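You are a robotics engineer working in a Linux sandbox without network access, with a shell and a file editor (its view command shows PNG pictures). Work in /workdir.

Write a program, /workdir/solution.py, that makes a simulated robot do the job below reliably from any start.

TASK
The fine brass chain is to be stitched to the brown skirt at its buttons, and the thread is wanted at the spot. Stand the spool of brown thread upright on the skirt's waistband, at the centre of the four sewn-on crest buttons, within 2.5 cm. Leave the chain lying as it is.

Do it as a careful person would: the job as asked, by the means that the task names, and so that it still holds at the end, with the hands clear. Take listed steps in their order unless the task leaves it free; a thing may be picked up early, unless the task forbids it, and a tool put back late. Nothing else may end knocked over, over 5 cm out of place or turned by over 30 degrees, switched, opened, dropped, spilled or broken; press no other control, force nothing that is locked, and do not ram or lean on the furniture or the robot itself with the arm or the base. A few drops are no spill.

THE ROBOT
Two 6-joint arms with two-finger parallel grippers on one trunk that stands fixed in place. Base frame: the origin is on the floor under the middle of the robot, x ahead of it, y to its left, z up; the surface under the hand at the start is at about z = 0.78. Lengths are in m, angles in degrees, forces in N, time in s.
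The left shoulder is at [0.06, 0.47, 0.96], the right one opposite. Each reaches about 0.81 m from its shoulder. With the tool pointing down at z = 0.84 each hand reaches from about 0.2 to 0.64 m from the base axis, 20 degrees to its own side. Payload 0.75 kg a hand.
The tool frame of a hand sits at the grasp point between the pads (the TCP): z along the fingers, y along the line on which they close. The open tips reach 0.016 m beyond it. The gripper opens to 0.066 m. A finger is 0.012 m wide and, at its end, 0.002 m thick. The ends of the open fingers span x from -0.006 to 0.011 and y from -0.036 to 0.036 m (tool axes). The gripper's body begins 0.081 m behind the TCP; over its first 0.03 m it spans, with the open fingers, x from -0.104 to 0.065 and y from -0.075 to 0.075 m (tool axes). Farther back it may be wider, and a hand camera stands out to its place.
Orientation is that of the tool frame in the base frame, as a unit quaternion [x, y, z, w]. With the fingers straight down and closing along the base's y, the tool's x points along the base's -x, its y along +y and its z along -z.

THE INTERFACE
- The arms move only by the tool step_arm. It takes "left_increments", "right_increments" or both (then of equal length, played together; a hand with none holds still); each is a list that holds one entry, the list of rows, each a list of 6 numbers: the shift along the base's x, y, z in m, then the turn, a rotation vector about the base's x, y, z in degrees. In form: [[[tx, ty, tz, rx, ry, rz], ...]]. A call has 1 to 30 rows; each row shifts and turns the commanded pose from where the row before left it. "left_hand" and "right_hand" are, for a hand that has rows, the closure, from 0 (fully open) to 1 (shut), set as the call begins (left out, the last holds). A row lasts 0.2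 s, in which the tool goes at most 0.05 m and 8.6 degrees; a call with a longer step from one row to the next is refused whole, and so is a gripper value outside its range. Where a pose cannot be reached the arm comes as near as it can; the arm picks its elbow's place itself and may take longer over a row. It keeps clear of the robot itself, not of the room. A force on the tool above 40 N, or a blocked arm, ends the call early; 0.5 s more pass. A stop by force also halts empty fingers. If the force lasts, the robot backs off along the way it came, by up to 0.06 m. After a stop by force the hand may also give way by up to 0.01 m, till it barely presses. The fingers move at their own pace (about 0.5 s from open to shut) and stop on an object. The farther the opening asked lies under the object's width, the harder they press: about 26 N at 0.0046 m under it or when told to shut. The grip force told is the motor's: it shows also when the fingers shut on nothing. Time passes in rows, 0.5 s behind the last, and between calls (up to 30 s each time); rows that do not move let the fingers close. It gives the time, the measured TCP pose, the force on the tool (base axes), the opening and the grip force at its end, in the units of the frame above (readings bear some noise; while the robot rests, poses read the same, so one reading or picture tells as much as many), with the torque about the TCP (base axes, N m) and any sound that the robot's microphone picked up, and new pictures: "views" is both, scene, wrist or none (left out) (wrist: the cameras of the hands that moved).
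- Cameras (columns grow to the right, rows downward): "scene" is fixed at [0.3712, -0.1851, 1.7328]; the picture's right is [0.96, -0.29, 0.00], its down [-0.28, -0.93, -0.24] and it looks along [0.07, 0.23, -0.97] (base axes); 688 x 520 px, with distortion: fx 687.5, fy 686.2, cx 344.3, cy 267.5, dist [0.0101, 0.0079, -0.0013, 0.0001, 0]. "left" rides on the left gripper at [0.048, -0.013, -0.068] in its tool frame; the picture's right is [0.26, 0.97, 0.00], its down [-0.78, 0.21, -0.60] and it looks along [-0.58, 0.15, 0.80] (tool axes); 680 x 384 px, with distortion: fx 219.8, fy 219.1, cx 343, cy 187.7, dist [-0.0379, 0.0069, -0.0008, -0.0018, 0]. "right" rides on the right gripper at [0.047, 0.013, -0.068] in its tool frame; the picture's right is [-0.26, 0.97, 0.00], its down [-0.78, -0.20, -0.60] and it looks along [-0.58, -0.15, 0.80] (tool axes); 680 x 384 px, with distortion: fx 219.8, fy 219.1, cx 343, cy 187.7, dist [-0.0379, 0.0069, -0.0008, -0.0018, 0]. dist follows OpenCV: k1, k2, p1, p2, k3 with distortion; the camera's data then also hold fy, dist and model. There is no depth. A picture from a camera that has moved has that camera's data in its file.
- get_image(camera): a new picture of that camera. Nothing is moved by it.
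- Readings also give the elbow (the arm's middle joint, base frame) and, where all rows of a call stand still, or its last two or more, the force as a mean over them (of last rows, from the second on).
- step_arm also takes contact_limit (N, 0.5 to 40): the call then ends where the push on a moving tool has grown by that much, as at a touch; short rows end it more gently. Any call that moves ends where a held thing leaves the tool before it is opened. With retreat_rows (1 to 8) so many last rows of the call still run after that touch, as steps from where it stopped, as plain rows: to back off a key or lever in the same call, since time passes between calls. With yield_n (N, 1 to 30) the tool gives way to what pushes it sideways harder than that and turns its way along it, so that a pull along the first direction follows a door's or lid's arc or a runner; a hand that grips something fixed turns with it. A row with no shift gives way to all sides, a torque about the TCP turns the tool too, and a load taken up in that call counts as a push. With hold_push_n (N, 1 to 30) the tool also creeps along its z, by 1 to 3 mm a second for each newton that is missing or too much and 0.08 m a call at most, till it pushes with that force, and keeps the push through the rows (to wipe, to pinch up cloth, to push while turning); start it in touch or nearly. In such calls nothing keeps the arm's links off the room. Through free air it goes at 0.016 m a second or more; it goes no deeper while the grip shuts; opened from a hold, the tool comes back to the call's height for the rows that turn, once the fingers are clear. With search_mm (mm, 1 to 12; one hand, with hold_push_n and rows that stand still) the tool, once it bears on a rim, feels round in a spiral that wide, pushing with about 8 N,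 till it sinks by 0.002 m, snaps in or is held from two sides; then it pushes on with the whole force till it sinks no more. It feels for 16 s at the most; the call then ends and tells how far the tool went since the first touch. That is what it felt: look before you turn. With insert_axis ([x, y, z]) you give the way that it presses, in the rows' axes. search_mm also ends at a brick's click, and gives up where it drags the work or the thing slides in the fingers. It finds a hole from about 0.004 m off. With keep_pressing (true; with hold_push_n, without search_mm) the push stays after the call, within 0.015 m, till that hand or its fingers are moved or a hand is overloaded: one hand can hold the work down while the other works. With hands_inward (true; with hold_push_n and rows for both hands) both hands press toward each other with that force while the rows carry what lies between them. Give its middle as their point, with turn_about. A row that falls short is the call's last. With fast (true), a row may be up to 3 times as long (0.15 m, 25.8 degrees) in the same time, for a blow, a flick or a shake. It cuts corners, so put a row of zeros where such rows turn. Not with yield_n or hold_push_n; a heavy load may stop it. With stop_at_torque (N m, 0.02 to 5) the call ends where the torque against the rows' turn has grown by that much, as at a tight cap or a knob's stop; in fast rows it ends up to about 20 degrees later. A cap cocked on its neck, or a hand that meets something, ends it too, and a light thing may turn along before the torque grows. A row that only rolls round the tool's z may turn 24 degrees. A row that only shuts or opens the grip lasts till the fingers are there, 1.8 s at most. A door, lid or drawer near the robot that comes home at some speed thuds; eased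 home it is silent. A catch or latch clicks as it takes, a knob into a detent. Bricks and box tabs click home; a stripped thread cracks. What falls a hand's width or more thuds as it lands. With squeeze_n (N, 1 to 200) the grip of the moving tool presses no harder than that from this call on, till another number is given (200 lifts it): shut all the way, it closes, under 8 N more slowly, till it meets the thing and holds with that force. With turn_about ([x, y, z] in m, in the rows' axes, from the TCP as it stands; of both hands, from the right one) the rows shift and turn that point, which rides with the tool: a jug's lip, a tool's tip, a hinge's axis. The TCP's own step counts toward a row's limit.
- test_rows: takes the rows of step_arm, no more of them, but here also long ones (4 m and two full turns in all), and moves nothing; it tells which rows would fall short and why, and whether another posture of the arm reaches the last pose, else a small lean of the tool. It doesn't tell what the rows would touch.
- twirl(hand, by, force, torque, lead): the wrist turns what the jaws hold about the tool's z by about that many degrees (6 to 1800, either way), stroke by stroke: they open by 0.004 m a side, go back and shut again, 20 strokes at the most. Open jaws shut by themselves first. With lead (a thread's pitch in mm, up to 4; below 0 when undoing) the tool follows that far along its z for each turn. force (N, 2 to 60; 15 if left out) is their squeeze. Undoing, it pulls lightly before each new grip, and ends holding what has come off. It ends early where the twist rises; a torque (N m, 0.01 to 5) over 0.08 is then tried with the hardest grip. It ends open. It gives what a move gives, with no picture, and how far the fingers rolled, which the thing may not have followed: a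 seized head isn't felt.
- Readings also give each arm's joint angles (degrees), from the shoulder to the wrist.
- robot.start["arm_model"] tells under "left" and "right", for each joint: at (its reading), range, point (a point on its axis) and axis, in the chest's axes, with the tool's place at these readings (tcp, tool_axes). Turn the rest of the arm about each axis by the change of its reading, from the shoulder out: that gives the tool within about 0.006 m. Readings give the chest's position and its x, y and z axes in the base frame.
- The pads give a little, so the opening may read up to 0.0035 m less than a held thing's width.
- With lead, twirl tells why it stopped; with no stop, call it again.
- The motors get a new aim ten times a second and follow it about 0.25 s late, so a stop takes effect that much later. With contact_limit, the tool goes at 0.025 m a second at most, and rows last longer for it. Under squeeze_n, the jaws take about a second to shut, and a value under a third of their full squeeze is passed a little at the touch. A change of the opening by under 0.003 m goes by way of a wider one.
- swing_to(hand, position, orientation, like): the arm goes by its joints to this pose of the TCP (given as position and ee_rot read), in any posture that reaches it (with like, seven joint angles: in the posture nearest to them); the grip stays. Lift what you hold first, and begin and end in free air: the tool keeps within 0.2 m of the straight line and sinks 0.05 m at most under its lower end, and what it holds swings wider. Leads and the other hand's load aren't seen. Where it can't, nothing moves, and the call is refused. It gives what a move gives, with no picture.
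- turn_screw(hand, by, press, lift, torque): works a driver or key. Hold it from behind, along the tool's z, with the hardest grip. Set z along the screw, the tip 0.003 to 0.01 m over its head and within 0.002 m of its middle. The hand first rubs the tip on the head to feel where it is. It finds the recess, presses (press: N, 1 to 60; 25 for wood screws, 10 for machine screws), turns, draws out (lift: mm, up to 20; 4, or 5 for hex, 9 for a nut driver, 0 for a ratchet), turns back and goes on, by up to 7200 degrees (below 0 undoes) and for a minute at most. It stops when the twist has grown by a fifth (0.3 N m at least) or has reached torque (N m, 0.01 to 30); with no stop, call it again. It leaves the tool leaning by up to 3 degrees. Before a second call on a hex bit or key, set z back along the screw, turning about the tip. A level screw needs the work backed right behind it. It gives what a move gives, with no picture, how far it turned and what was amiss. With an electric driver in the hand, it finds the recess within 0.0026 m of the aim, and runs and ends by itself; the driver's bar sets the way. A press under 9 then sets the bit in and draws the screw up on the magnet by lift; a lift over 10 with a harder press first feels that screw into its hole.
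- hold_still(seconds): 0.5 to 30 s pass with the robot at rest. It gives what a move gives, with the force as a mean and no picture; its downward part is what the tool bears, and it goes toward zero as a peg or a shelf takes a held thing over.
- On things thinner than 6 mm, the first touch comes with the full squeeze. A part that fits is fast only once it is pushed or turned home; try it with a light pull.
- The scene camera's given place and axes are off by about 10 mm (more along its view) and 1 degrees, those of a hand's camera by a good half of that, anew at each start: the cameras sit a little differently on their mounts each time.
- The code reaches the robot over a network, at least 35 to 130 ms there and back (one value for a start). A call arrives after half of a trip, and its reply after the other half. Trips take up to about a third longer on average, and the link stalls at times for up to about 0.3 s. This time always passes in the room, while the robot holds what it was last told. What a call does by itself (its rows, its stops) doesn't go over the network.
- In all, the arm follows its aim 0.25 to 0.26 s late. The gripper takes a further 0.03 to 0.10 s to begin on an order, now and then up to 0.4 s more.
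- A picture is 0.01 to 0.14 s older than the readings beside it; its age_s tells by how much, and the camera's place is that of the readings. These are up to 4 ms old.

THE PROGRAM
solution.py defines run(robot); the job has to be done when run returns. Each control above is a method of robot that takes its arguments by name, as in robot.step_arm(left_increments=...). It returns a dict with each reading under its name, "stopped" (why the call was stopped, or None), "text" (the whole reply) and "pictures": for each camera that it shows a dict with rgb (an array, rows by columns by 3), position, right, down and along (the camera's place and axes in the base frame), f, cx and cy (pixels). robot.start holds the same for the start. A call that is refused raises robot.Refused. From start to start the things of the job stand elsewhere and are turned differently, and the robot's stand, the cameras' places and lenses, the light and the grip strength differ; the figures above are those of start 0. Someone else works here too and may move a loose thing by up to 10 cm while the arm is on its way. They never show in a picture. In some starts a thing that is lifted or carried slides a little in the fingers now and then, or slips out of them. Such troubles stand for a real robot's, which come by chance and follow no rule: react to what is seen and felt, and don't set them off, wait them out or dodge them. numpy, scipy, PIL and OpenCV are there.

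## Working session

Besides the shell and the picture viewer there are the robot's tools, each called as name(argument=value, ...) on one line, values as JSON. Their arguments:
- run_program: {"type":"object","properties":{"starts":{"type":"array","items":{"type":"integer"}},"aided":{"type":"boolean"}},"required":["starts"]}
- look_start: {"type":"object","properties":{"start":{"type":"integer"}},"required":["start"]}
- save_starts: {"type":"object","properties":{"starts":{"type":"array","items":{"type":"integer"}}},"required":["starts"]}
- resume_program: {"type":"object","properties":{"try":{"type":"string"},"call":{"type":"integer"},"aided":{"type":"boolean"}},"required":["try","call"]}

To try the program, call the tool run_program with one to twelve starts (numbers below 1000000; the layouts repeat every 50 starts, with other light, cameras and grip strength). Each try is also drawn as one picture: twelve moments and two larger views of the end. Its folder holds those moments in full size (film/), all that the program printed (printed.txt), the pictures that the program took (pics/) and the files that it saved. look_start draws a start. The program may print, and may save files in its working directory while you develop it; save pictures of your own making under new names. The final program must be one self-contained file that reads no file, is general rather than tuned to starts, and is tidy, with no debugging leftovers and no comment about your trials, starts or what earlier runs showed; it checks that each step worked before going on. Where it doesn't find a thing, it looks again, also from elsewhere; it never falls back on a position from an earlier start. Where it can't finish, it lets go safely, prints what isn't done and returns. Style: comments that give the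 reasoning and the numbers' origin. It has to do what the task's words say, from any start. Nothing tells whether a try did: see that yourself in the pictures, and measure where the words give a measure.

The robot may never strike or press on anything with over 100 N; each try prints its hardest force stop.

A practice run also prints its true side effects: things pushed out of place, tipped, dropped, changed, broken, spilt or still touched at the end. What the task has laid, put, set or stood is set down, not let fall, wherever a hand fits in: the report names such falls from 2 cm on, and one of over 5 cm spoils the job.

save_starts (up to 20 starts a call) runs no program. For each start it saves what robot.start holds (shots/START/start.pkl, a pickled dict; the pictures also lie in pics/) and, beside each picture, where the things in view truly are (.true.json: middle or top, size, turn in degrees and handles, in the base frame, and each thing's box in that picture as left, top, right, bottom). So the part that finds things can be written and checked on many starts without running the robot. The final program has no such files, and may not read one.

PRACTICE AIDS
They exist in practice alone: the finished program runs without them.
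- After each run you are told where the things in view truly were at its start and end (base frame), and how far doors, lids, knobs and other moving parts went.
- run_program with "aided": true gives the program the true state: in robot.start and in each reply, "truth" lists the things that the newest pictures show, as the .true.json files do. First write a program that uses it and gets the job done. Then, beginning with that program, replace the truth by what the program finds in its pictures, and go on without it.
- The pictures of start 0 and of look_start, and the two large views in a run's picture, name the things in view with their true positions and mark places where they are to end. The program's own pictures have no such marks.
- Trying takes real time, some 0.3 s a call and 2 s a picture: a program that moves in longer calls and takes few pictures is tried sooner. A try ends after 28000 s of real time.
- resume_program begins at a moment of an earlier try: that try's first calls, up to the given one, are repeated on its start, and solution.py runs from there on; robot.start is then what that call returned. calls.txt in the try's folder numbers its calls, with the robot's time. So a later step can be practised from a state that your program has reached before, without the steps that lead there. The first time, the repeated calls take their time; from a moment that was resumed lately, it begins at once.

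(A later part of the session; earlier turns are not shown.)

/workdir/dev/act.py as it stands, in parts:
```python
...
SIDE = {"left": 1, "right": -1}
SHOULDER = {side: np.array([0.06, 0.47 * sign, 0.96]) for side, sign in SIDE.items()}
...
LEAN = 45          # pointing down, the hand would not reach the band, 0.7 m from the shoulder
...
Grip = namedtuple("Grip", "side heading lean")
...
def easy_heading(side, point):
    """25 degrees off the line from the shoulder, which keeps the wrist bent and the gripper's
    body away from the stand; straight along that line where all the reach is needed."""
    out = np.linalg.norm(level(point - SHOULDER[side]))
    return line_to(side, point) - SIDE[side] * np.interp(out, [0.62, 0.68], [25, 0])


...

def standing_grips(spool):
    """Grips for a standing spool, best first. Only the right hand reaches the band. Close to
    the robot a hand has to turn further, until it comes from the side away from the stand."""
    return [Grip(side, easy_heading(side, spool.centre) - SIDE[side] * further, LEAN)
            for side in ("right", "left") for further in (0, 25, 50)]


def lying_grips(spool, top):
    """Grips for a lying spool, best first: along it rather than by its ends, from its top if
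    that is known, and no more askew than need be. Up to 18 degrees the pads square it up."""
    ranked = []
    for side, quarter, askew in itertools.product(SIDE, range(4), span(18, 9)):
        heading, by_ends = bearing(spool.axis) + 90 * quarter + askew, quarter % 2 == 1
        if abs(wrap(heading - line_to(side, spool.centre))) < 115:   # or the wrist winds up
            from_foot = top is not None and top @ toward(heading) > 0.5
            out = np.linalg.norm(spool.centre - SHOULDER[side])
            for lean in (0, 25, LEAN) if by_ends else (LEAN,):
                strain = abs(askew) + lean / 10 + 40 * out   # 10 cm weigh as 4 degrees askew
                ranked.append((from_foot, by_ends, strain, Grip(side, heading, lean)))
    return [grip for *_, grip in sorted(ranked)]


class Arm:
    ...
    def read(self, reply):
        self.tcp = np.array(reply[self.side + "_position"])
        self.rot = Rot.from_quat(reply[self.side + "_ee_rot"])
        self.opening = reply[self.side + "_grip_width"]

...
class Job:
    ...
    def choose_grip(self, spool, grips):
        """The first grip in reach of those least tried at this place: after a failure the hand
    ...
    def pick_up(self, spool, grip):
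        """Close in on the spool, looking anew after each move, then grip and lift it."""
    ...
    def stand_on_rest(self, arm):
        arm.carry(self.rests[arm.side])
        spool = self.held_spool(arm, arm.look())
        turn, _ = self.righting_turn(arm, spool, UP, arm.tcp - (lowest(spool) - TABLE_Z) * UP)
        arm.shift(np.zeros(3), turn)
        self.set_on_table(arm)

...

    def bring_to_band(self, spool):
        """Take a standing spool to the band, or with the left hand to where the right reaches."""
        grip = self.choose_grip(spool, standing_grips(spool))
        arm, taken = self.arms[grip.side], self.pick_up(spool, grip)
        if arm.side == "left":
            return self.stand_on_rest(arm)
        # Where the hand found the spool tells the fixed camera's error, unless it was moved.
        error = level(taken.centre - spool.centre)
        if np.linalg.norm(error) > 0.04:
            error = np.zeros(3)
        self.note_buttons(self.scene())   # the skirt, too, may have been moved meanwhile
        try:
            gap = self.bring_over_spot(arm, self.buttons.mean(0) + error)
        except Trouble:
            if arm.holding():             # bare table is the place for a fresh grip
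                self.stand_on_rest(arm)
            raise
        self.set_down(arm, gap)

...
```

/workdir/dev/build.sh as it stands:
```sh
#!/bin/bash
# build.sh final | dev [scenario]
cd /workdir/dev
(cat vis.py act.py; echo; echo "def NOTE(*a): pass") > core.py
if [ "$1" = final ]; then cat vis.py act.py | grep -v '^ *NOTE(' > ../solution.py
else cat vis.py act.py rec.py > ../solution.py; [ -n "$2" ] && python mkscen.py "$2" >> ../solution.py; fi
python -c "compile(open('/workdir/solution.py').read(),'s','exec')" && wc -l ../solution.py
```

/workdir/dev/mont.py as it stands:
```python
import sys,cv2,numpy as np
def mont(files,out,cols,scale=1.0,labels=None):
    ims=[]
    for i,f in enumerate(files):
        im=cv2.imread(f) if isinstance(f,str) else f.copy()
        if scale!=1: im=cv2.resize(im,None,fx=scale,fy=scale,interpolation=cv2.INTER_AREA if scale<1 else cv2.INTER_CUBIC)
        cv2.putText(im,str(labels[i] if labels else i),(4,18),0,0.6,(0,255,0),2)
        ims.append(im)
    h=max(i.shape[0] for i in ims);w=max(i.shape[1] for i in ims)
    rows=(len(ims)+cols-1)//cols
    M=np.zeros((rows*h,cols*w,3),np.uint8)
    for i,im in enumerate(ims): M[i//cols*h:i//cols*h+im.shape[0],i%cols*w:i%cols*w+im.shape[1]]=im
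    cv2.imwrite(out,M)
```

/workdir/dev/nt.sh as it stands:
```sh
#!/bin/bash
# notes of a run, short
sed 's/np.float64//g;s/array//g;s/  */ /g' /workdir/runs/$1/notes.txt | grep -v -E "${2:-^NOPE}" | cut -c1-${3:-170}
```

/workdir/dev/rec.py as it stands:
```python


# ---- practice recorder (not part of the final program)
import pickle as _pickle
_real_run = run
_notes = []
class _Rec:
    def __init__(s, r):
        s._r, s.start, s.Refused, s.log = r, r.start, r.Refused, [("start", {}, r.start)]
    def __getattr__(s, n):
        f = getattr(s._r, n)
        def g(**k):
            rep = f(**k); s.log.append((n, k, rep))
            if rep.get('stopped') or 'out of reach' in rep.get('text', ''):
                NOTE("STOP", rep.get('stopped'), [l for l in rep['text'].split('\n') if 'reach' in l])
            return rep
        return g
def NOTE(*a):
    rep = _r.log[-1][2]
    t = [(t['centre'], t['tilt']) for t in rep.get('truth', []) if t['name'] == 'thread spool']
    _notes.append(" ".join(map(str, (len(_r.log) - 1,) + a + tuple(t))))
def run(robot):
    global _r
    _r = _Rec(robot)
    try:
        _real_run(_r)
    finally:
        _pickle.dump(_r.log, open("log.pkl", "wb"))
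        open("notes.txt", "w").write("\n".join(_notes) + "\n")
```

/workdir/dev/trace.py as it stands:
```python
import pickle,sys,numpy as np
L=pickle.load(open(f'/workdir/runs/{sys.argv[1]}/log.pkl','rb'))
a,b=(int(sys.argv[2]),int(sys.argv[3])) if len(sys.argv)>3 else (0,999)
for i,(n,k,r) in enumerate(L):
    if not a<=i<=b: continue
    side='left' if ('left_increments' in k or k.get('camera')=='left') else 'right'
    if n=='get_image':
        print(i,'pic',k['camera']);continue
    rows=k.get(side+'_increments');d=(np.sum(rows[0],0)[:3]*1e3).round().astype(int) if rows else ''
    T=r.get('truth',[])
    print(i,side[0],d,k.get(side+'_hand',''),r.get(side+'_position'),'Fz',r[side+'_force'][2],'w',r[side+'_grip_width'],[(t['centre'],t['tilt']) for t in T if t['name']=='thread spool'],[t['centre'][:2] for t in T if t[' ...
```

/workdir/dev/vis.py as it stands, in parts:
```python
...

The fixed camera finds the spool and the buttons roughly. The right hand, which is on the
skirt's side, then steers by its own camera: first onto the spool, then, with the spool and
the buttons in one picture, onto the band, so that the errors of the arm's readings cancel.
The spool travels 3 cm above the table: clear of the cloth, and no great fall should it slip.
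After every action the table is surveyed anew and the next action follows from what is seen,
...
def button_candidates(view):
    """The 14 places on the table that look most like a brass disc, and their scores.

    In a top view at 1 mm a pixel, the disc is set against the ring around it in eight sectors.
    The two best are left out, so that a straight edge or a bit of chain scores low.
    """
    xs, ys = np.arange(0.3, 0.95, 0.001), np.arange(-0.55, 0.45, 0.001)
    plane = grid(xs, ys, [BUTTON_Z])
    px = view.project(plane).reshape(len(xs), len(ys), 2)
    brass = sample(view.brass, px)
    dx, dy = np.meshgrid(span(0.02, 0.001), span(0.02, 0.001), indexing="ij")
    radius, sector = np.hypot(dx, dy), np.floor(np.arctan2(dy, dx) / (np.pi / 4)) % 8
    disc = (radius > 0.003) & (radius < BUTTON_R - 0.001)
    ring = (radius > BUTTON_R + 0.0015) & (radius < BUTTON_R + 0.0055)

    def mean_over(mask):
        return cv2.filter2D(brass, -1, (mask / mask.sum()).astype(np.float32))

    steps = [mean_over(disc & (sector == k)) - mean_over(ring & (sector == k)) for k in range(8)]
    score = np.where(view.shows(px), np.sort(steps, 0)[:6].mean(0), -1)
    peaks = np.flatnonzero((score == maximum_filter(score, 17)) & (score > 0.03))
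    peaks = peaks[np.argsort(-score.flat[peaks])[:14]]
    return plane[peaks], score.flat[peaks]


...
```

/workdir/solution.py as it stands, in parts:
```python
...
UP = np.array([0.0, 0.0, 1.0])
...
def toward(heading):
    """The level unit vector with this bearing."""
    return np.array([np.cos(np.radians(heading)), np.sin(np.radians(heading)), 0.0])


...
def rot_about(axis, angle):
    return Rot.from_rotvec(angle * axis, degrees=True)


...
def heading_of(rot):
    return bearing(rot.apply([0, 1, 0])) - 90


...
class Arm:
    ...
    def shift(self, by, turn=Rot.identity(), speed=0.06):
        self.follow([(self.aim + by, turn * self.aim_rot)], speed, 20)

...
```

```bash
cd /workdir/dev; for r in 026_start70; do echo == $r; ./nt.sh $r "leg|table|buttons|calib" 150; done; for r in 026_start72 025_start65; do echo == $r; ./nt.sh $r "leg|table|buttons|calib|survey" 130; done
```

```text
== 026_start70
3 survey [ 0.358 -0.022 0.804] [0. 0. 1.] 0.84 [ 0.667 -0.099 0.788] [0.008 0.001 0. ] 0.318 [[0.36, 0.1], [0.36, -0.1]]
4 grip right 25 45
7 pick [ 0.322 -0.028 0.787] [-0.06 0.05 1. ] 0.8 miss [26.1 31. 67.3]
14 survey [0.282 0.009 0.803] [0. 0. 1.] 0.78 [ 0.667 -0.099 0.788] [0.008 0.001 0. ] 0.4001 [[0.36, 0.1], [0.36, -0.1]]
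15 grip right 25 45
17 pick [0.245 0. 0.789] [-0.05 0.05 1. ] 0.82 miss [21.8 31.4 67.9]
20 survey [0.282 0.009 0.803] [0. 0. 1.] 0.77 [ 0.667 -0.099 0.788] [0.008 0.001 0. ] 0.4001 [[0.36, 0.1], [0.36, -0.1]]
21 grip right 50 45
23 pick [ 0.246 -0.006 0.784] [-0.05 0.06 1. ] 0.85 miss [18.9 33.6 77.8]
25 pick [ 0.243 -0.001 0.792] [-0.05 0.08 1. ] 0.74 miss [-9.9 3.1 50. ]
27 pick [0.245 0.002 0.794] [-0.03 0.08 1. ] 0.68 miss [-6.8 -6.7 -0.3]
29 pick [0.246 0.001 0.794] [-0.04 0.08 1. ] 0.77 miss [ 0. 1.3 -1.5]
33 held [ 0.0087 -0.0013 0.0056] [-0.76 0.05 -0.65] 0.51 0.0223
39 held [ 0.0082 -0.0015 0.0057] [-0.76 0.05 -0.65] 0.62 0.0221
39 place [ 36. 29.8 -23.7] turn [0. 0. 0.] band [-4.7 -1.4 2.9] 3.9
41 held [ 0.0083 -0.0013 0.0052] [-0.75 0.04 -0.66] 0.66 0.0221
41 place [ 4.1 -4.6 -23.1] turn [0. 0. 0.] band [-3.7 -2.4 3.9] 4.1
43 held [ 0.0085 -0.0015 0.0055] [-0.76 0.04 -0.65] 0.58 0.0221
43 place [ 3.5 -2.8 -13.3] turn [0. 0. 0.] band [-5. -0.9 2.8] 3.4
49 down -1.3 2 -3
60 survey [ 0.671 -0.1 0.803] [ 0. -0. 1.] 0.8 [ 0.667 -0.099 0.788] [0.008 0.001 0. ] 0.0039 [[0.36, 0.1], [0.36, -0.1]]
== 026_start72
4 grip right 25 45
7 pick [0.34 0.065 0.794] [-0.07 0.04 1. ] 0.84 miss [19.1 -0.6 62.9]
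9 pick [0.337 0.064 0.797] [-0.06 0.07 1. ] 0.76 miss [-8.8 3.5 47.5]
11 pick [0.338 0.063 0.799] [-0.07 0. 1. ] 0.8 miss [-2. -1.5 -3.2]
13 pick [0.338 0.063 0.799] [-0.06 0.02 1. ] 0.79 miss [-2.3 -1.1 -2.6]
15 pick [0.338 0.062 0.799] [-0.06 -0. 1. ] 0.76 miss [-2.9 -0.7 -3.3]
17 pick [0.338 0.064 0.798] [-0.06 0.04 1. ] 0.78 miss [-4.4 -0.7 -0.9]
19 pick [0.338 0.064 0.798] [-0.06 0.05 1. ] 0.79 miss [-2.9 -0.2 0. ]
23 held [ 0.0054 -0.0022 0.0068] [-0.69 0.1 -0.72] 0.68 0.0228
29 held [ 0.0053 -0.0022 0.008 ] [-0.75 0.09 -0.66] 0.66 0.0228
29 place [ 29.3 18.3 -21.5] turn [0. 0. 0.] band [-3.6 -2.5 4.5] 3.8
31 held [ 0.0053 -0.0019 0.0075] [-0.75 0.09 -0.66] 0.65 0.0228
31 place [ 1.9 -4.1 -23.8] turn [0. 0. 0.] band [-3.9 -1.6 4.7] 2.9
33 held [ 0.0051 -0.0017 0.0074] [-0.75 0.09 -0.66] 0.65 0.0228
33 place [ 1.5 -4.4 -18. ] turn [0. 0. 0.] band [-4.1 -1.4 4.5] 2.7
39 down -0.1 6 0
== 025_start65
4 grip right 25 45
7 pick [0.359 0.031 0.793] [-0.03 0.05 1. ] 0.83 miss [31.7 2.3 52.3]
9 pick [0.34 0.082 0.797] [-0.04 0.21 0.98] 0.55 miss [-46.9 22.5 83.7]
11 pick [0.341 0.084 0.797] [-0.03 0.05 1. ] 0.81 miss [-4.2 -1.1 -0.7]
13 pick [0.341 0.084 0.797] [-0.03 0.05 1. ] 0.81 miss [ 1.2 0.8 -1.2]
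17 held [0.0093 0.0002 0.0069] [-0.73 0.06 -0.68] 0.75 0.0227
22 held [ 0.0089 -0.0004 0.007 ] [-0.74 0.06 -0.67] 0.69 0.0227
22 place [ 64.4 -31.1 -25.7] turn [0. 0. 0.] band [-7. -4.2 3. ] 5.9
24 held [ 0.0091 -0.0004 0.0068] [-0.74 0.06 -0.67] 0.69 0.0227
24 place [ -5.2 -5.7 -16.5] turn [0. 0. 0.] band [-1.4 -1.5 1.6] 3.4
26 held [ 0.0093 -0.0001 0.0068] [-0.73 0.06 -0.68] 0.75 0.0227
26 place [ 0.5 1.8 -1.2] turn [0. 0. 0.] band [-2.8 -0.5 0.3] 2.4
37 down -1.4 13 8
```

View /workdir/runs/026_start70/film.png

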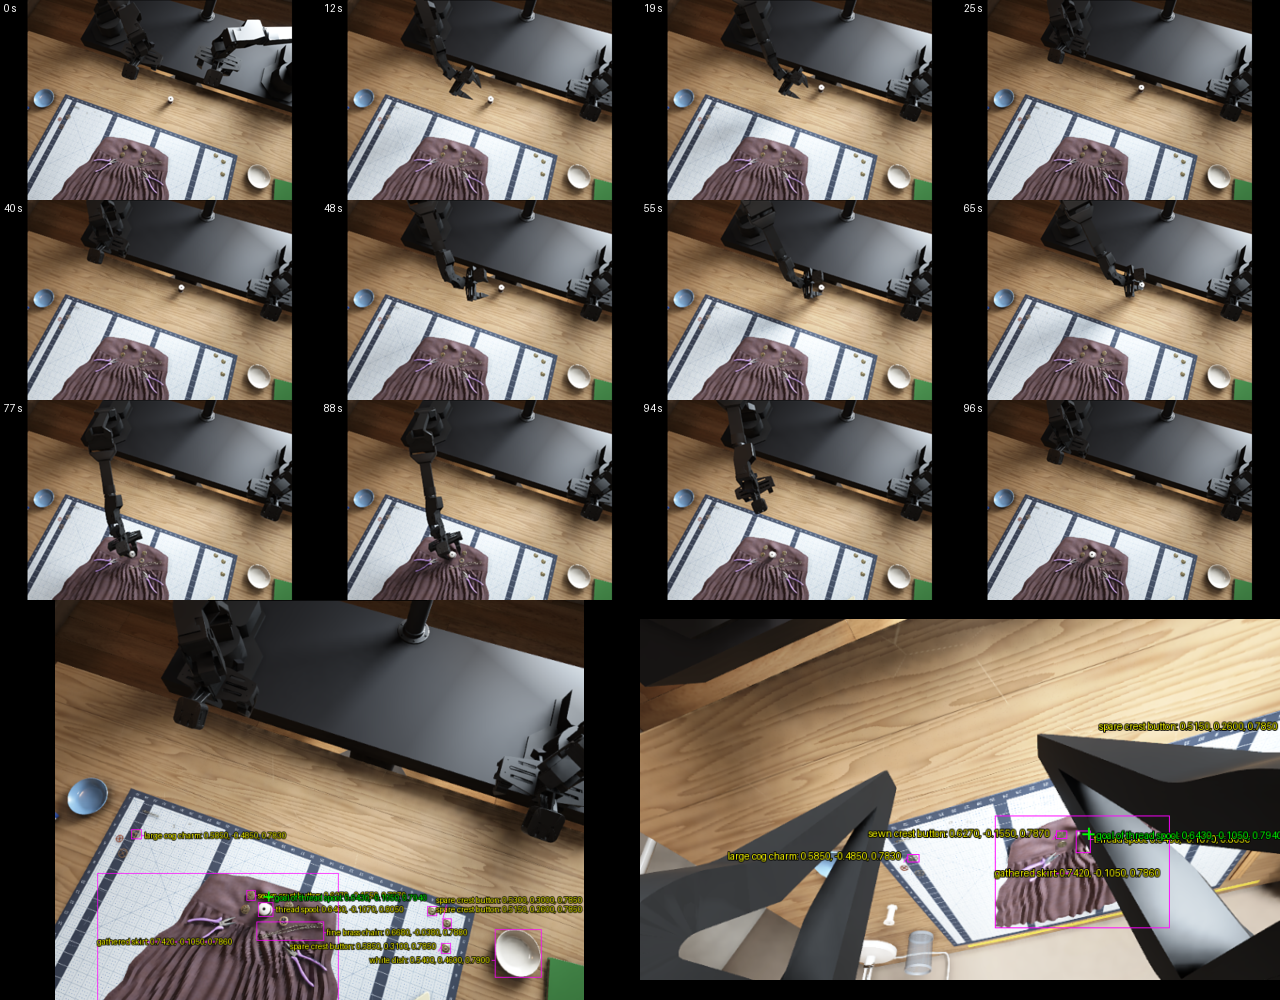

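```bash
cd /workdir/dev; python trace.py 025_start65 17 42 | cut -c1-90; ./nt.sh 025_start65 "leg|table|calib|survey|pick" 130; cat pics.py
```

```text
17 r [0 0 0]  [0.3384, 0.0819, 0.8371] Fz -8.5 w 0.0227 [] [] 
18 pic scene
19 r [ 84 -53 -13]  [0.4223, 0.0328, 0.8411] Fz -0.8 w 0.0227 [] [] 
20 r [ 84 -53  -9]  [0.5057, -0.0209, 0.8407] Fz 4.1 w 0.0227 [] [] 
21 r [ 84 -53  -4]  [0.5887, -0.0733, 0.833] Fz 4.2 w 0.0227 [] [] 
22 r [0 0 0]  [0.5896, -0.0734, 0.8332] Fz 3.8 w 0.0227 [] [] 
23 r [ 62 -28  -2]  [0.6529, -0.0984, 0.8306] Fz 3.0 w 0.0227 [] [] 
24 r [0 0 0]  [0.6531, -0.0985, 0.8308] Fz 3.9 w 0.0227 [] [] 
25 r [-6 -5 -3]  [0.6471, -0.1039, 0.816] Fz -3.1 w 0.0227 [] [] 
26 r [0 0 0]  [0.6469, -0.1041, 0.8155] Fz -3.7 w 0.0227 [] [] 
27 r [ 0  0 -3]  [0.6475, -0.104, 0.8161] Fz -0.8 w 0.0227 [] [] 
28 r [ 0  0 -3]  [0.648, -0.1038, 0.8165] Fz -0.7 w 0.0227 [] [] 
29 r [ 0  0 -3]  [0.6482, -0.1041, 0.8156] Fz 0.0 w 0.0227 [] [] 
30 r [ 0  0 -3]  [0.6479, -0.1046, 0.8146] Fz 3.6 w 0.0227 [] [] 
31 r [ 0  0 -3]  [0.6484, -0.1044, 0.815] Fz 5.0 w 0.0227 [] [] 
32 r [ 0  0 -3]  [0.649, -0.1046, 0.8143] Fz 6.1 w 0.0227 [] [] 
33 r [ 0  0 -3]  [0.65, -0.1042, 0.8134] Fz 4.5 w 0.0227 [] [] 
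34 r [ 0  0 -3]  [0.6504, -0.1038, 0.8138] Fz 5.7 w 0.0227 [] [] 
35 r [ 0  0 -3]  [0.6505, -0.1037, 0.8129] Fz 7.9 w 0.0227 [] [] 
36 r [ 0  0 -3]  [0.651, -0.1033, 0.8127] Fz 11.2 w 0.0227 [] [] 
37 r [ 0  0 -3]  [0.6508, -0.1008, 0.813] Fz 11.6 w 0.0226 [] [] 
38 r [0 0 5]  [0.6511, -0.1009, 0.8133] Fz 8.3 w 0.0226 [] [] 
39 r [0 0 0] 0.5969696969696969 [0.6495, -0.1044, 0.8042] Fz 4.3 w 0.0267 [] [] 
40 r [0 0 0] 0.5363636363636364 [0.6496, -0.1048, 0.804] Fz 3.4 w 0.0306 [] [] 
41 r [0 0 0] 0.4757575757575758 [0.65, -0.1057, 0.8033] Fz 4.3 w 0.0346 [] [] 
42 r [0 0 0] 0.20303030303030312 [0.65, -0.1045, 0.8042] Fz 3.3 w 0.0526 [] [] 
4 grip right 25 45
17 held [0.0093 0.0002 0.0069] [-0.73 0.06 -0.68] 0.75 0.0227
22 buttons [0.71 0.88 0. 0.54] 0.084
22 held [ 0.0089 -0.0004 0.007 ] [-0.74 0.06 -0.67] 0.69 0.0227
22 place [ 64.4 -31.1 -25.7] turn [0. 0. 0.] band [-7. -4.2 3. ] 5.9
24 buttons [0. 1. 0.5 0.88] 0.085
24 held [ 0.0091 -0.0004 0.0068] [-0.74 0.06 -0.67] 0.69 0.0227
24 place [ -5.2 -5.7 -16.5] turn [0. 0. 0.] band [-1.4 -1.5 1.6] 3.4
26 buttons [0.62 0.96 0.54 0.67] 0.106
26 held [ 0.0093 -0.0001 0.0068] [-0.73 0.06 -0.68] 0.75 0.0227
26 place [ 0.5 1.8 -1.2] turn [0. 0. 0.] band [-2.8 -0.5 0.3] 2.4
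37 down -1.4 13 8
import sys,pickle
from mont import *
ims=[];lab=[]
for a in sys.argv[1:]:
    run,ks=a.split(':');L=pickle.load(open(f'/workdir/runs/{run}/log.pkl','rb'))
    for k in ks.split(','):
        for c,p in L[int(k)][2]['pictures'].items(): ims.append(p['rgb'][...,::-1]);lab.append(run+' '+k)
mont(ims,'/workdir/dev/z.png',2,1 if len(ims)<=4 else .75,lab)
```

```bash
cd /workdir/dev; python - <<'E'
s=open('act.py').read()
old=s[s.index('def standing_grips(spool):'):s.index('def lying_grips')]
new='''def standing_grips(spool, first_side):
    """Grips for a standing spool, best first. Close to the robot a hand has to turn further,
    until it comes from the side away from the stand."""
    return [Grip(side, easy_heading(side, spool.centre) - SIDE[side] * further, LEAN)
            for side in sorted(SIDE, key=lambda side: side != first_side)
            for further in (0, 25, 50)]


'''
s=s.replace(old,new)
old=s[s.index('    def bring_to_band(self, spool):'):s.index("        # Where the hand found the spool")]
new='''    def bring_to_band(self, spool):
        """Take a standing spool to the band. Only the nearer hand reaches that; the other, if
        it alone can take the spool, brings it to where both reach."""
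        nearer = min(SIDE, key=lambda side: np.linalg.norm(self.buttons.mean(0) - SHOULDER[side]))
        grip = self.choose_grip(spool, standing_grips(spool, nearer))
        arm, taken = self.arms[grip.side], self.pick_up(spool, grip)
        if arm.side != nearer:
            return self.stand_on_rest(arm)
'''
s=s.replace(old,new)
open('act.py','w').write(s)
v=open('vis.py').read()
old='''The fixed camera finds the spool and the buttons roughly. The right hand, which is on the
skirt's side, then steers by its own camera: first onto the spool, then, with the spool and
the buttons in one picture, onto the band, so that the errors of the arm's readings cancel.
'''
new='''The fixed camera finds the spool and the buttons roughly. The hand on the skirt's side then
steers by its own camera: first onto the spool, then, with the spool and the buttons in one
picture, onto the band, so that the errors of the arm's readings cancel.
'''
assert old in v
v=v.replace(old,new).replace("np.arange(-0.55, 0.45, 0.001)","np.arange(-0.55, 0.55, 0.001)")
open('vis.py','w').write(v)
E
./build.sh final; cat mkscen.py; cat reg.py | head -40; grep -h " grip " ../runs/017*/notes.txt ../runs/01[0-4]*/notes.txt | cut -c1-80 | head -30
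```

```text
1059 ../solution.py
import sys,geo
# start: (x, y, tilt axis heading relative to the hand's heading (0 roll, 90 pitch), tilt angle[, side[, lean]])
S=eval(sys.argv[1])
T={tuple([t for t in geo.truth(i%50) if t['name']=='thread spool'][0]['centre'][:2]):(v+('right',45)[len(v)-4:]) for i,v in S.items()}
print(f'''

_SCEN = {T}
def _real_run(robot):
    c = [t for t in robot.start["truth"] if t["name"] == "thread spool"][0]["centre"]
    x, y, h, a, side, lean = _SCEN[min(_SCEN, key=lambda k: abs(k[0] - c[0]) + abs(k[1] - c[1]))]
    job = Job(robot); arm = job.arms[side]
    for _ in range(3):
        try:
            job.clear_hands()
            spool = job.survey()
            job.pick_up(spool, Grip(side, easy_heading(side, spool.centre), 45))
            break
        except Trouble as t:
            NOTE("setup", t)
    if lean != 45:
        arm.carry(np.array([0.33, y, 0]))
        arm.swing(np.array([0.33, y, 0]), -SIDE[side] * lean, 45)
        arm.swing(np.array([x, y, 0]), -SIDE[side] * lean, 45)
    else:
        arm.carry(np.array([x, y, 0]))
    h = np.radians(heading_of(arm.aim_rot) + h)
    if a:
        arm.shift(np.array([0, 0, -0.002 - 0.7 * (arm.aim[2] - arm.tcp[2])]), Rot.from_rotvec(a * np.array([np.cos(h), np.sin(h), 0]), degrees=True))
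        arm.grip(0.0)
    else:
        job.set_on_table(arm)
    NOTE("SCENARIO READY")
    job.run()
''')
import pickle,numpy as np,geo,time
from multiprocessing import Pool
import core as V
V.cv2.setNumThreads(1)
def scene(i):
    st=geo.load(i);v=V.View(st['pictures']['scene']);T=geo.truth(i)
    t=[t for t in T if t['name']=='thread spool']
    s=V.spool_on_table(v,V.table_places(0.002),0.02,0.003,0.66,False);b=V.find_buttons(v)
    rests=[V.barest(v,[0.36,0.1*g,.78]+V.grid([0,-.02,.02],[0,-.04,.04],[0]))[:2].round(2).tolist() for g in (1,-1)]
    return i,s and (round(s.match,2),t and int(np.linalg.norm(s.centre-t[0]['centre'])*1e3)),None if b is None else (b.mean(0)[:2].round(3).tolist(),V.standing_spot(v,b)[:2].round(3).tolist()),rests,t and t[0]['centre'][:2]
S=[e for e in pickle.load(open('set.pkl','rb')) if e['cam']!='scene' and e['truth']['tilt']<20 and np.linalg.norm(e['tcp']-e['truth']['centre'])<0.13]
S=[e for e in S if e['run']!='006_start11' or e['i']<70][::2]
def wrist(e):
    v=V.View(e['pic'],e['off']);c=np.array(e['truth']['centre'])+[0,0,0.002]
    s=V.spool_near(v,c,[V.UP],0.025,0.2)
    g=None
    if s is None: print('none',e['run'],e['i'],e['truth']['centre'],e['tcp'])
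    elif not e['held']:
        m=np.zeros(e['pic']['rgb'].shape[:2],np.uint8);px=V.spool_outline(v,s.centre,s.axis)[1]
        V.cv2.fillConvexPoly(m,V.cv2.convexHull(px.astype(np.int32)),255);m=V.cv2.dilate(m,np.ones((13,13)))
        p=dict(e['pic']);p['rgb']=V.cv2.inpaint(np.ascontiguousarray(p['rgb']),m,3,V.cv2.INPAINT_TELEA)
        g=V.spool_near(V.View(p,e['off']),c,[V.UP],0.055,0.0)
    return e['held'],s.match if s else 0,np.linalg.norm(s.centre-e['truth']['centre']) if s else 1,g.match if g else 0
if __name__=='__main__':
    with Pool(2) as p:
        for r in p.map(scene,range(0),1): print(*[str(x).replace('np.float64','') for x in r])
        R=np.array(p.map(wrist,S,1))
    for h in (0,1): r=R[R[:,0]==h];print('held',h,len(r),'match',np.percentile(r[:,1],[0,10,50]).round(2),'err',np.percentile(r[:,2],[50,100]).round(3),'false',np.sort(r[:,3])[-5:].round(2))
26 grip right 11 45 ([0.618, -0.11, 0.805], 1)
36 grip right 44 45 ([0.608, -0.051, 0.797], 90)
71 grip right -86 45 ([0.361, -0.093, 0.794], 90)
102 grip right 25 45 ([0.356, -0.053, 0.801], 0)
36 grip left -56 45 ([0.466, 0.034, 0.794], 90)
76 grip left 98 45 ([0.368, 0.095, 0.794], 90)
115 grip right 11 45 ([0.364, 0.131, 0.801], 0)
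```

```bash
cd /workdir/dev; ./build.sh dev "{0:(0.60,-0.10,0,50),1:(0.66,-0.16,0,-50),2:(0.40,-0.05,0,50),3:(0.45,-0.2,0,-50)}"; cat >> ../solution.py <<'E'

_lying = lying_grips
_first = [True]
def lying_grips(spool, top):
    g = _lying(spool, top)
    if _first[0]:
        _first[0] = False
        g = sorted(g, key=lambda k: abs(spool.axis @ toward(k.heading)) > 0.7)
    return g
E
```

```text
1130 ../solution.py
```

run_program(starts=[0,1,2,3], aided=true)

```text
start 0: the program ran to its end; ended at 99 s after 66 calls; force stops 0; side effects: none; picture: runs/027_start0/film.png
truly, at the start (base frame, m): thread spool middle [0.42, 0.136, 0.801], turned -3.0 degrees; gathered skirt middle [0.742, -0.105, 0.786], its own corners [[0.598, 0.048, 0.789], [0.614, -0.262, 0.789], [0.997, -0.377, 0.783], [0.99, 0.156, 0.783]], 100% lying open; fine brass chain middle [0.668, -0.038, 0.788]; sewn crest button middle [0.62, -0.061, 0.786], turned -89.0 degrees; sewn crest button middle [0.627, -0.155, 0.787], turned -93.0 degrees; spare crest button middle [0.515, 0.26, 0.785], turned 40.0 degrees; sewn crest button middle [0.655, -0.059, 0.786], turned -58.0 degrees; sewn crest button middle [0.661, -0.154, 0.786], turned -97.0 degrees; spare crest button middle [0.53, 0.3, 0.785], turned -70.0 degrees; spare crest button middle [0.585, 0.31, 0.785], turned -150.0 degrees; chain-nose pliers middle [0.714, 0.014, 0.788], turned -103.0 degrees; chain-nose pliers grip middle [0.714, -0.222, 0.788], turned to 20.8 degrees (shut 21.0, open 0.0); chain-nose pliers middle [0.73, -0.205, 0.787], turned 135.0 degrees
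truly, at the end (base frame, m): thread spool middle [0.648, -0.111, 0.805], turned -43.0 degrees; gathered skirt middle [0.742, -0.105, 0.786], its own corners [[0.598, 0.048, 0.789], [0.614, -0.262, 0.789], [0.997, -0.377, 0.783], [0.99, 0.155, 0.783]], 100% lying open; fine brass chain middle [0.668, -0.038, 0.788]; spare crest button middle [0.515, 0.26, 0.785], turned 40.0 degrees; spare crest button middle [0.53, 0.3, 0.785], turned -70.0 degrees; white dish middle [0.54, 0.46, 0.79], turned -90.0 degrees; spare crest button middle [0.585, 0.31, 0.785], turned -150.0 degrees; large cog charm middle [0.585, -0.485, 0.783], turned -90.0 degrees; sewn crest button middle [0.627, -0.155, 0.787], turned -93.0 degrees
truly, parts that move: chain-nose pliers grip turns from 21 (shut) to 0 (open) degrees: 20.8 at the start, 20.8 to 20.8 on the way, 20.8 at the end; chain-nose pliers grip turns from 17 (shut) to 0 (open) degrees: 17 at the start, 17 to 17 on the way, 17 at the end; chain-nose pliers grip turns from 17 (shut) to 0 (open) degrees: 17 at the start, 17 to 17 on the way, 17 at the end; chain-nose pliers grip turns from 21 (shut) to 0 (open) degrees: 20.8 at the start, 20.8 to 20.8 on the way, 20.8 at the end
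Done: the spool stands 9 mm from the buttons' centre.

start 1: the program ran to its end; ended at 90 s after 60 calls; force stops 0; side effects: none; picture: runs/027_start1/film.png
truly, at the start (base frame, m): thread spool middle [0.443, -0.079, 0.801], turned -92.0 degrees; gathered skirt middle [0.792, -0.155, 0.786], its own corners [[0.648, -0.002, 0.789], [0.664, -0.312, 0.789], [1.047, -0.427, 0.783], [1.04, 0.105, 0.783]], 100% lying open; fine brass chain middle [0.718, -0.088, 0.788]; sewn crest button middle [0.677, -0.205, 0.787], turned -93.0 degrees; spare crest button middle [0.565, 0.21, 0.785], turned 40.0 degrees; sewn crest button middle [0.67, -0.111, 0.786], turned -89.0 degrees; sewn crest button middle [0.711, -0.204, 0.786], turned -97.0 degrees; spare crest button middle [0.58, 0.25, 0.785], turned -70.0 degrees
truly, at the end (base frame, m): thread spool middle [0.702, -0.162, 0.805], turned -139.0 degrees; gathered skirt middle [0.792, -0.155, 0.786], its own corners [[0.648, -0.002, 0.789], [0.664, -0.312, 0.789], [1.047, -0.427, 0.783], [1.04, 0.105, 0.783]], 100% lying open; fine brass chain middle [0.718, -0.088, 0.788]; spare crest button middle [0.565, 0.21, 0.785], turned 40.0 degrees; spare crest button middle [0.58, 0.25, 0.785], turned -70.0 degrees; white dish middle [0.59, 0.41, 0.79], turned -90.0 degrees; spare crest button middle [0.635, 0.26, 0.785], turned -150.0 degrees
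truly, parts that move: chain-nose pliers grip turns from 21 (shut) to 0 (open) degrees: 20.8 at the start, 20.8 to 20.8 on the way, 20.8 at the end; chain-nose pliers grip turns from 17 (shut) to 0 (open) degrees: 17 at the start, 17 to 17 on the way, 17 at the end; chain-nose pliers grip turns from 21 (shut) to 0 (open) degrees: 20.8 at the start, 20.8 to 20.8 on the way, 20.8 at the end
Done: the spool stands 12 mm from the buttons' centre.

start 2: the program ran to its end; ended at 96 s after 59 calls; force stops 0; side effects: none; picture: runs/027_start2/film.png
truly, at the start (base frame, m): thread spool middle [0.338, -0.028, 0.801], turned 84.0 degrees; gathered skirt middle [0.742, -0.105, 0.786], its own corners [[0.598, 0.048, 0.789], [0.614, -0.261, 0.789], [0.997, -0.377, 0.783], [0.99, 0.156, 0.783]], 100% lying open; fine brass chain middle [0.668, -0.038, 0.788]; spare crest button middle [0.515, 0.26, 0.785], turned 40.0 degrees; spare crest button middle [0.53, 0.3, 0.785], turned -70.0 degrees; spare crest button middle [0.585, 0.31, 0.785], turned -150.0 degrees; sewn crest button middle [0.62, -0.061, 0.786], turned -89.0 degrees; sewn crest button middle [0.655, -0.059, 0.786], turned -58.0 degrees; chain-nose pliers middle [0.714, 0.014, 0.788], turned -103.0 degrees; white dish middle [0.54, 0.46, 0.79], turned -90.0 degrees; sewn crest button middle [0.627, -0.155, 0.787], turned -93.0 degrees; marking chalk middle [0.723, 0.283, 0.786], turned -70.0 degrees; chain-nose pliers grip middle [0.735, 0.011, 0.788], turned to 17.0 degrees (shut 17.0, open 0.0); sewn crest button middle [0.661, -0.154, 0.786], turned -97.0 degrees
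truly, at the end (base frame, m): thread spool middle [0.651, -0.107, 0.805], turned -35.0 degrees; gathered skirt middle [0.742, -0.105, 0.786], its own corners [[0.598, 0.048, 0.789], [0.614, -0.261, 0.789], [0.997, -0.377, 0.783], [0.99, 0.156, 0.783]], 100% lying open; fine brass chain middle [0.668, -0.038, 0.788]; spare crest button middle [0.515, 0.26, 0.785], turned 40.0 degrees; spare crest button middle [0.53, 0.3, 0.785], turned -70.0 degrees; spare crest button middle [0.585, 0.31, 0.785], turned -150.0 degrees; white dish middle [0.54, 0.46, 0.79], turned -90.0 degrees; large cog charm middle [0.585, -0.485, 0.783], turned -90.0 degrees; sewn crest button middle [0.627, -0.155, 0.787], turned -93.0 degrees
truly, parts that move: chain-nose pliers grip turns from 17 (shut) to 0 (open) degrees: 17 at the start, 17 to 17 on the way, 17 at the end; chain-nose pliers grip turns from 21 (shut) to 0 (open) degrees: 20.8 at the start, 20.8 to 20.8 on the way, 20.8 at the end; chain-nose pliers grip turns from 17 (shut) to 0 (open) degrees: 17 at the start, 17 to 17 on the way, 17 at the end; chain-nose pliers grip turns from 21 (shut) to 0 (open) degrees: 20.8 at the start, 20.8 to 20.8 on the way, 20.8 at the end
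Done: the spool stands 10 mm from the buttons' centre.

start 3: the program crashed; ended at 56 s after 28 calls; force stops 0; side effects: thread brown is still touched; picture: runs/027_start3/film.png
truly, at the start (base frame, m): thread spool middle [0.339, 0.045, 0.801], turned 10.0 degrees; gathered skirt middle [0.742, -0.105, 0.786], its own corners [[0.598, 0.048, 0.789], [0.614, -0.261, 0.789], [0.997, -0.377, 0.783], [0.99, 0.156, 0.783]], 100% lying open; fine brass chain middle [0.668, -0.038, 0.788]; spare crest button middle [0.515, 0.26, 0.785], turned 40.0 degrees; sewn crest button middle [0.627, -0.155, 0.787], turned -93.0 degrees; sewn crest button middle [0.661, -0.154, 0.786], turned -97.0 degrees; spare crest button middle [0.53, 0.3, 0.785], turned -70.0 degrees; sewn crest button middle [0.62, -0.061, 0.786], turned -89.0 degrees; large cog charm middle [0.585, -0.485, 0.783], turned -90.0 degrees; chain-nose pliers grip middle [0.714, -0.221, 0.788], turned to 20.8 degrees (shut 21.0, open 0.0); sewn crest button middle [0.655, -0.059, 0.786], turned -58.0 degrees; spare crest button middle [0.585, 0.31, 0.785], turned -150.0 degrees; chain-nose pliers middle [0.73, -0.205, 0.787], turned 135.0 degrees; large cog charm middle [0.64, -0.492, 0.783], turned -40.0 degrees; small cog charm middle [0.61, -0.518, 0.783], turned -65.0 degrees; chain-nose pliers middle [0.714, 0.014, 0.788], turned -103.0 degrees
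truly, at the end (base frame, m): thread spool middle [0.456, -0.202, 0.825], turned -13.0 degrees; gathered skirt middle [0.742, -0.105, 0.786], its own corners [[0.598, 0.048, 0.789], [0.614, -0.261, 0.789], [0.997, -0.377, 0.783], [0.99, 0.156, 0.783]], 100% lying open; fine brass chain middle [0.668, -0.038, 0.788]; sewn crest button middle [0.627, -0.155, 0.787], turned -93.0 degrees; sewn crest button middle [0.661, -0.154, 0.786], turned -97.0 degrees; sewn crest button middle [0.62, -0.061, 0.786], turned -89.0 degrees; sewn crest button middle [0.655, -0.059, 0.786], turned -58.0 degrees; chain-nose pliers grip middle [0.714, -0.221, 0.788], turned to 20.8 degrees (shut 21.0, open 0.0); chain-nose pliers middle [0.73, -0.205, 0.787], turned 135.0 degrees; large cog charm middle [0.585, -0.485, 0.783], turned -90.0 degrees; spare crest button middle [0.515, 0.26, 0.785], turned 40.0 degrees; spare crest button middle [0.53, 0.3, 0.785], turned -70.0 degrees; chain-nose pliers middle [0.714, 0.014, 0.788], turned -103.0 degrees; large cog charm middle [0.64, -0.492, 0.783], turned -40.0 degrees; gridded craft mat middle [0.785, -0.1, 0.781], turned -90.0 degrees; chain-nose pliers grip middle [0.735, 0.011, 0.788], turned to 17.0 degrees (shut 17.0, open 0.0)
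truly, parts that move: chain-nose pliers grip turns from 21 (shut) to 0 (open) degrees: 20.8 at the start, 20.8 to 20.8 on the way, 20.8 at the end; chain-nose pliers grip turns from 17 (shut) to 0 (open) degrees: 17 at the start, 17 to 17 on the way, 17 at the end; chain-nose pliers grip turns from 17 (shut) to 0 (open) degrees: 17 at the start, 17 to 17 on the way, 17 at the end; chain-nose pliers grip turns from 21 (shut) to 0 (open) degrees: 20.8 at the start, 20.8 to 20.8 on the way, 20.8 at the end
Traceback (most recent call last):
  File "solution.py", line 1097, in run
    _real_run(_r)
    ~~~~~~~~~^^^^
  File "solution.py", line 1124, in _real_run
    arm.shift(np.array([0, 0, -0.002 - 0.7 * (arm.aim[2] - arm.tcp[2])]), Rot.from_rotvec(a * np.array([np.cos(h), np.sin(h), 0]), degrees=True))
    ~~~~~~~~~^^^^^^^^^^^^^^^^^^^^^^^^^^^^^^^^^^^^^^^^^^^^^^^^^^^^^^^^^^^^^^^^^^^^^^^^^^^^^^^^^^^^^^^^^^^^^^^^^^^^^^^^^^^^^^^^^^^^^^^^^^^^^^^^^^^^
  File "solution.py", line 659, in shift
    self.follow([(self.aim + by, turn * self.aim_rot)], speed, 20)
    ~~~~~~~~~~~^^^^^^^^^^^^^^^^^^^^^^^^^^^^^^^^^^^^^^^^^^^^^^^^^^^
  File "solution.py", line 655, in follow
    self.step(rows[first:first + 30])
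    ~~~~~~~~~^^^^^^^^^^^^^^^^^^^^^^^^
  File "solution.py", line 636, in step
    raise Trouble(f"the {self.side} arm stopped: {reply['stopped'] or 'out of reach'}")
<run_path>.Trouble: the right arm stopped: out of reach
```

```bash
cd /workdir/dev; for r in 0 1 2; do echo == $r; ./nt.sh 027_start$r "leg|table|buttons|calib|pick|held|place" 110; done; ./nt.sh 027_start3 "leg|table|buttons|calib|pick|held|place" 250 | tail -2
```

```text
== 0
27 SCENARIO READY ([0.573, -0.075, 0.805], 3)
32 survey [ 0.549 -0.063 0.803] [-0.01 -0.01 1. ] 0.61 [ 0.617 -0.095 0.788] [0.008 0.001 0. ] 0.0754 [[0.36, 
33 grip right 18 45 ([0.573, -0.075, 0.805], 3)
55 down -0.7 8 3 ([0.65, -0.108, 0.805], 4)
66 survey [ 0.625 -0.099 0.803] [ 0. -0.01 1. ] 0.96 [ 0.617 -0.095 0.788] [0.008 0.001 0. ] 0.0087 [[0.36, 0.
== 1
19 SCENARIO READY ([0.668, -0.167, 0.805], 0)
25 survey [ 0.668 -0.168 0.803] [ 0. -0. 1.] 0.94 [ 0.692 -0.158 0.788] [0.008 0.001 0. ] 0.0256 [[0.36, 0.1],
26 grip right 0 45 ([0.668, -0.167, 0.805], 0)
49 down -1.6 3 -2 ([0.699, -0.157, 0.805], 3)
60 survey [ 0.702 -0.163 0.803] [0. 0. 1.] 0.93 [ 0.692 -0.158 0.788] [0.008 0.001 0. ] 0.012 [[0.36, 0.1], [0
== 2
19 SCENARIO READY ([0.387, -0.045, 0.801], 0)
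24 survey [ 0.384 -0.021 0.803] [ 0. -0. 1.] 0.8 [ 0.638 -0.087 0.788] [0.008 0.001 0. ] 0.2628 [[0.36, 0.1], 
25 grip right 25 45 ([0.387, -0.045, 0.801], 0)
47 down 1.9 -1 -5 ([0.65, -0.108, 0.807], 3)
59 survey [ 0.648 -0.087 0.803] [0. 0. 1.] 0.92 [ 0.638 -0.087 0.788] [0.008 0.001 0. ] 0.0096 [[0.36, 0.1], [
8 setup the spool is no longer where it was seen ([0.359, 0.113, 0.801], 0)
28 STOP None ['right hand out of reach, approached as far as the arm can: row 6 (row 6: joint 6 at its end (1 is at the shoulder); short by 0.002 m and 4.0 degrees)'] ([0.456, -0.202, 0.825], 19)
```

```bash
cd /workdir/dev; python - <<'E'
s=open('mkscen.py').read()
s=s.replace('''    h = np.radians(heading_of(arm.aim_rot) + h)
    if a:''','''    roll = h == 999
    h = np.radians(heading_of(arm.aim_rot) + h)
    if roll:
        arm.shift(np.array([0, 0, -0.002 - 0.5 * (arm.aim[2] - arm.tcp[2])]), rot_about(arm.aim_rot.apply(UP), a))
        arm.grip(0.45)
        arm.shift(-0.05 * arm.aim_rot.apply(UP))
        arm.shift(np.zeros(3), rot_about(arm.aim_rot.apply(UP), -a))
    elif a:''')
open('mkscen.py','w').write(s)
E
./build.sh dev "{0:(0.61,-0.10,999,80),1:(0.66,-0.16,999,-80),2:(0.40,-0.05,90,70),3:(0.45,-0.15,999,-80)}"; cat >> ../solution.py <<'E'

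_lying = lying_grips
_first = [True]
def lying_grips(spool, top):
    g = _lying(spool, top)
    if _first[0]:
        _first[0] = False
        g = sorted(g, key=lambda k: abs(spool.axis @ toward(k.heading)) > 0.7)
    return g
E
```

```text
1136 ../solution.py
```

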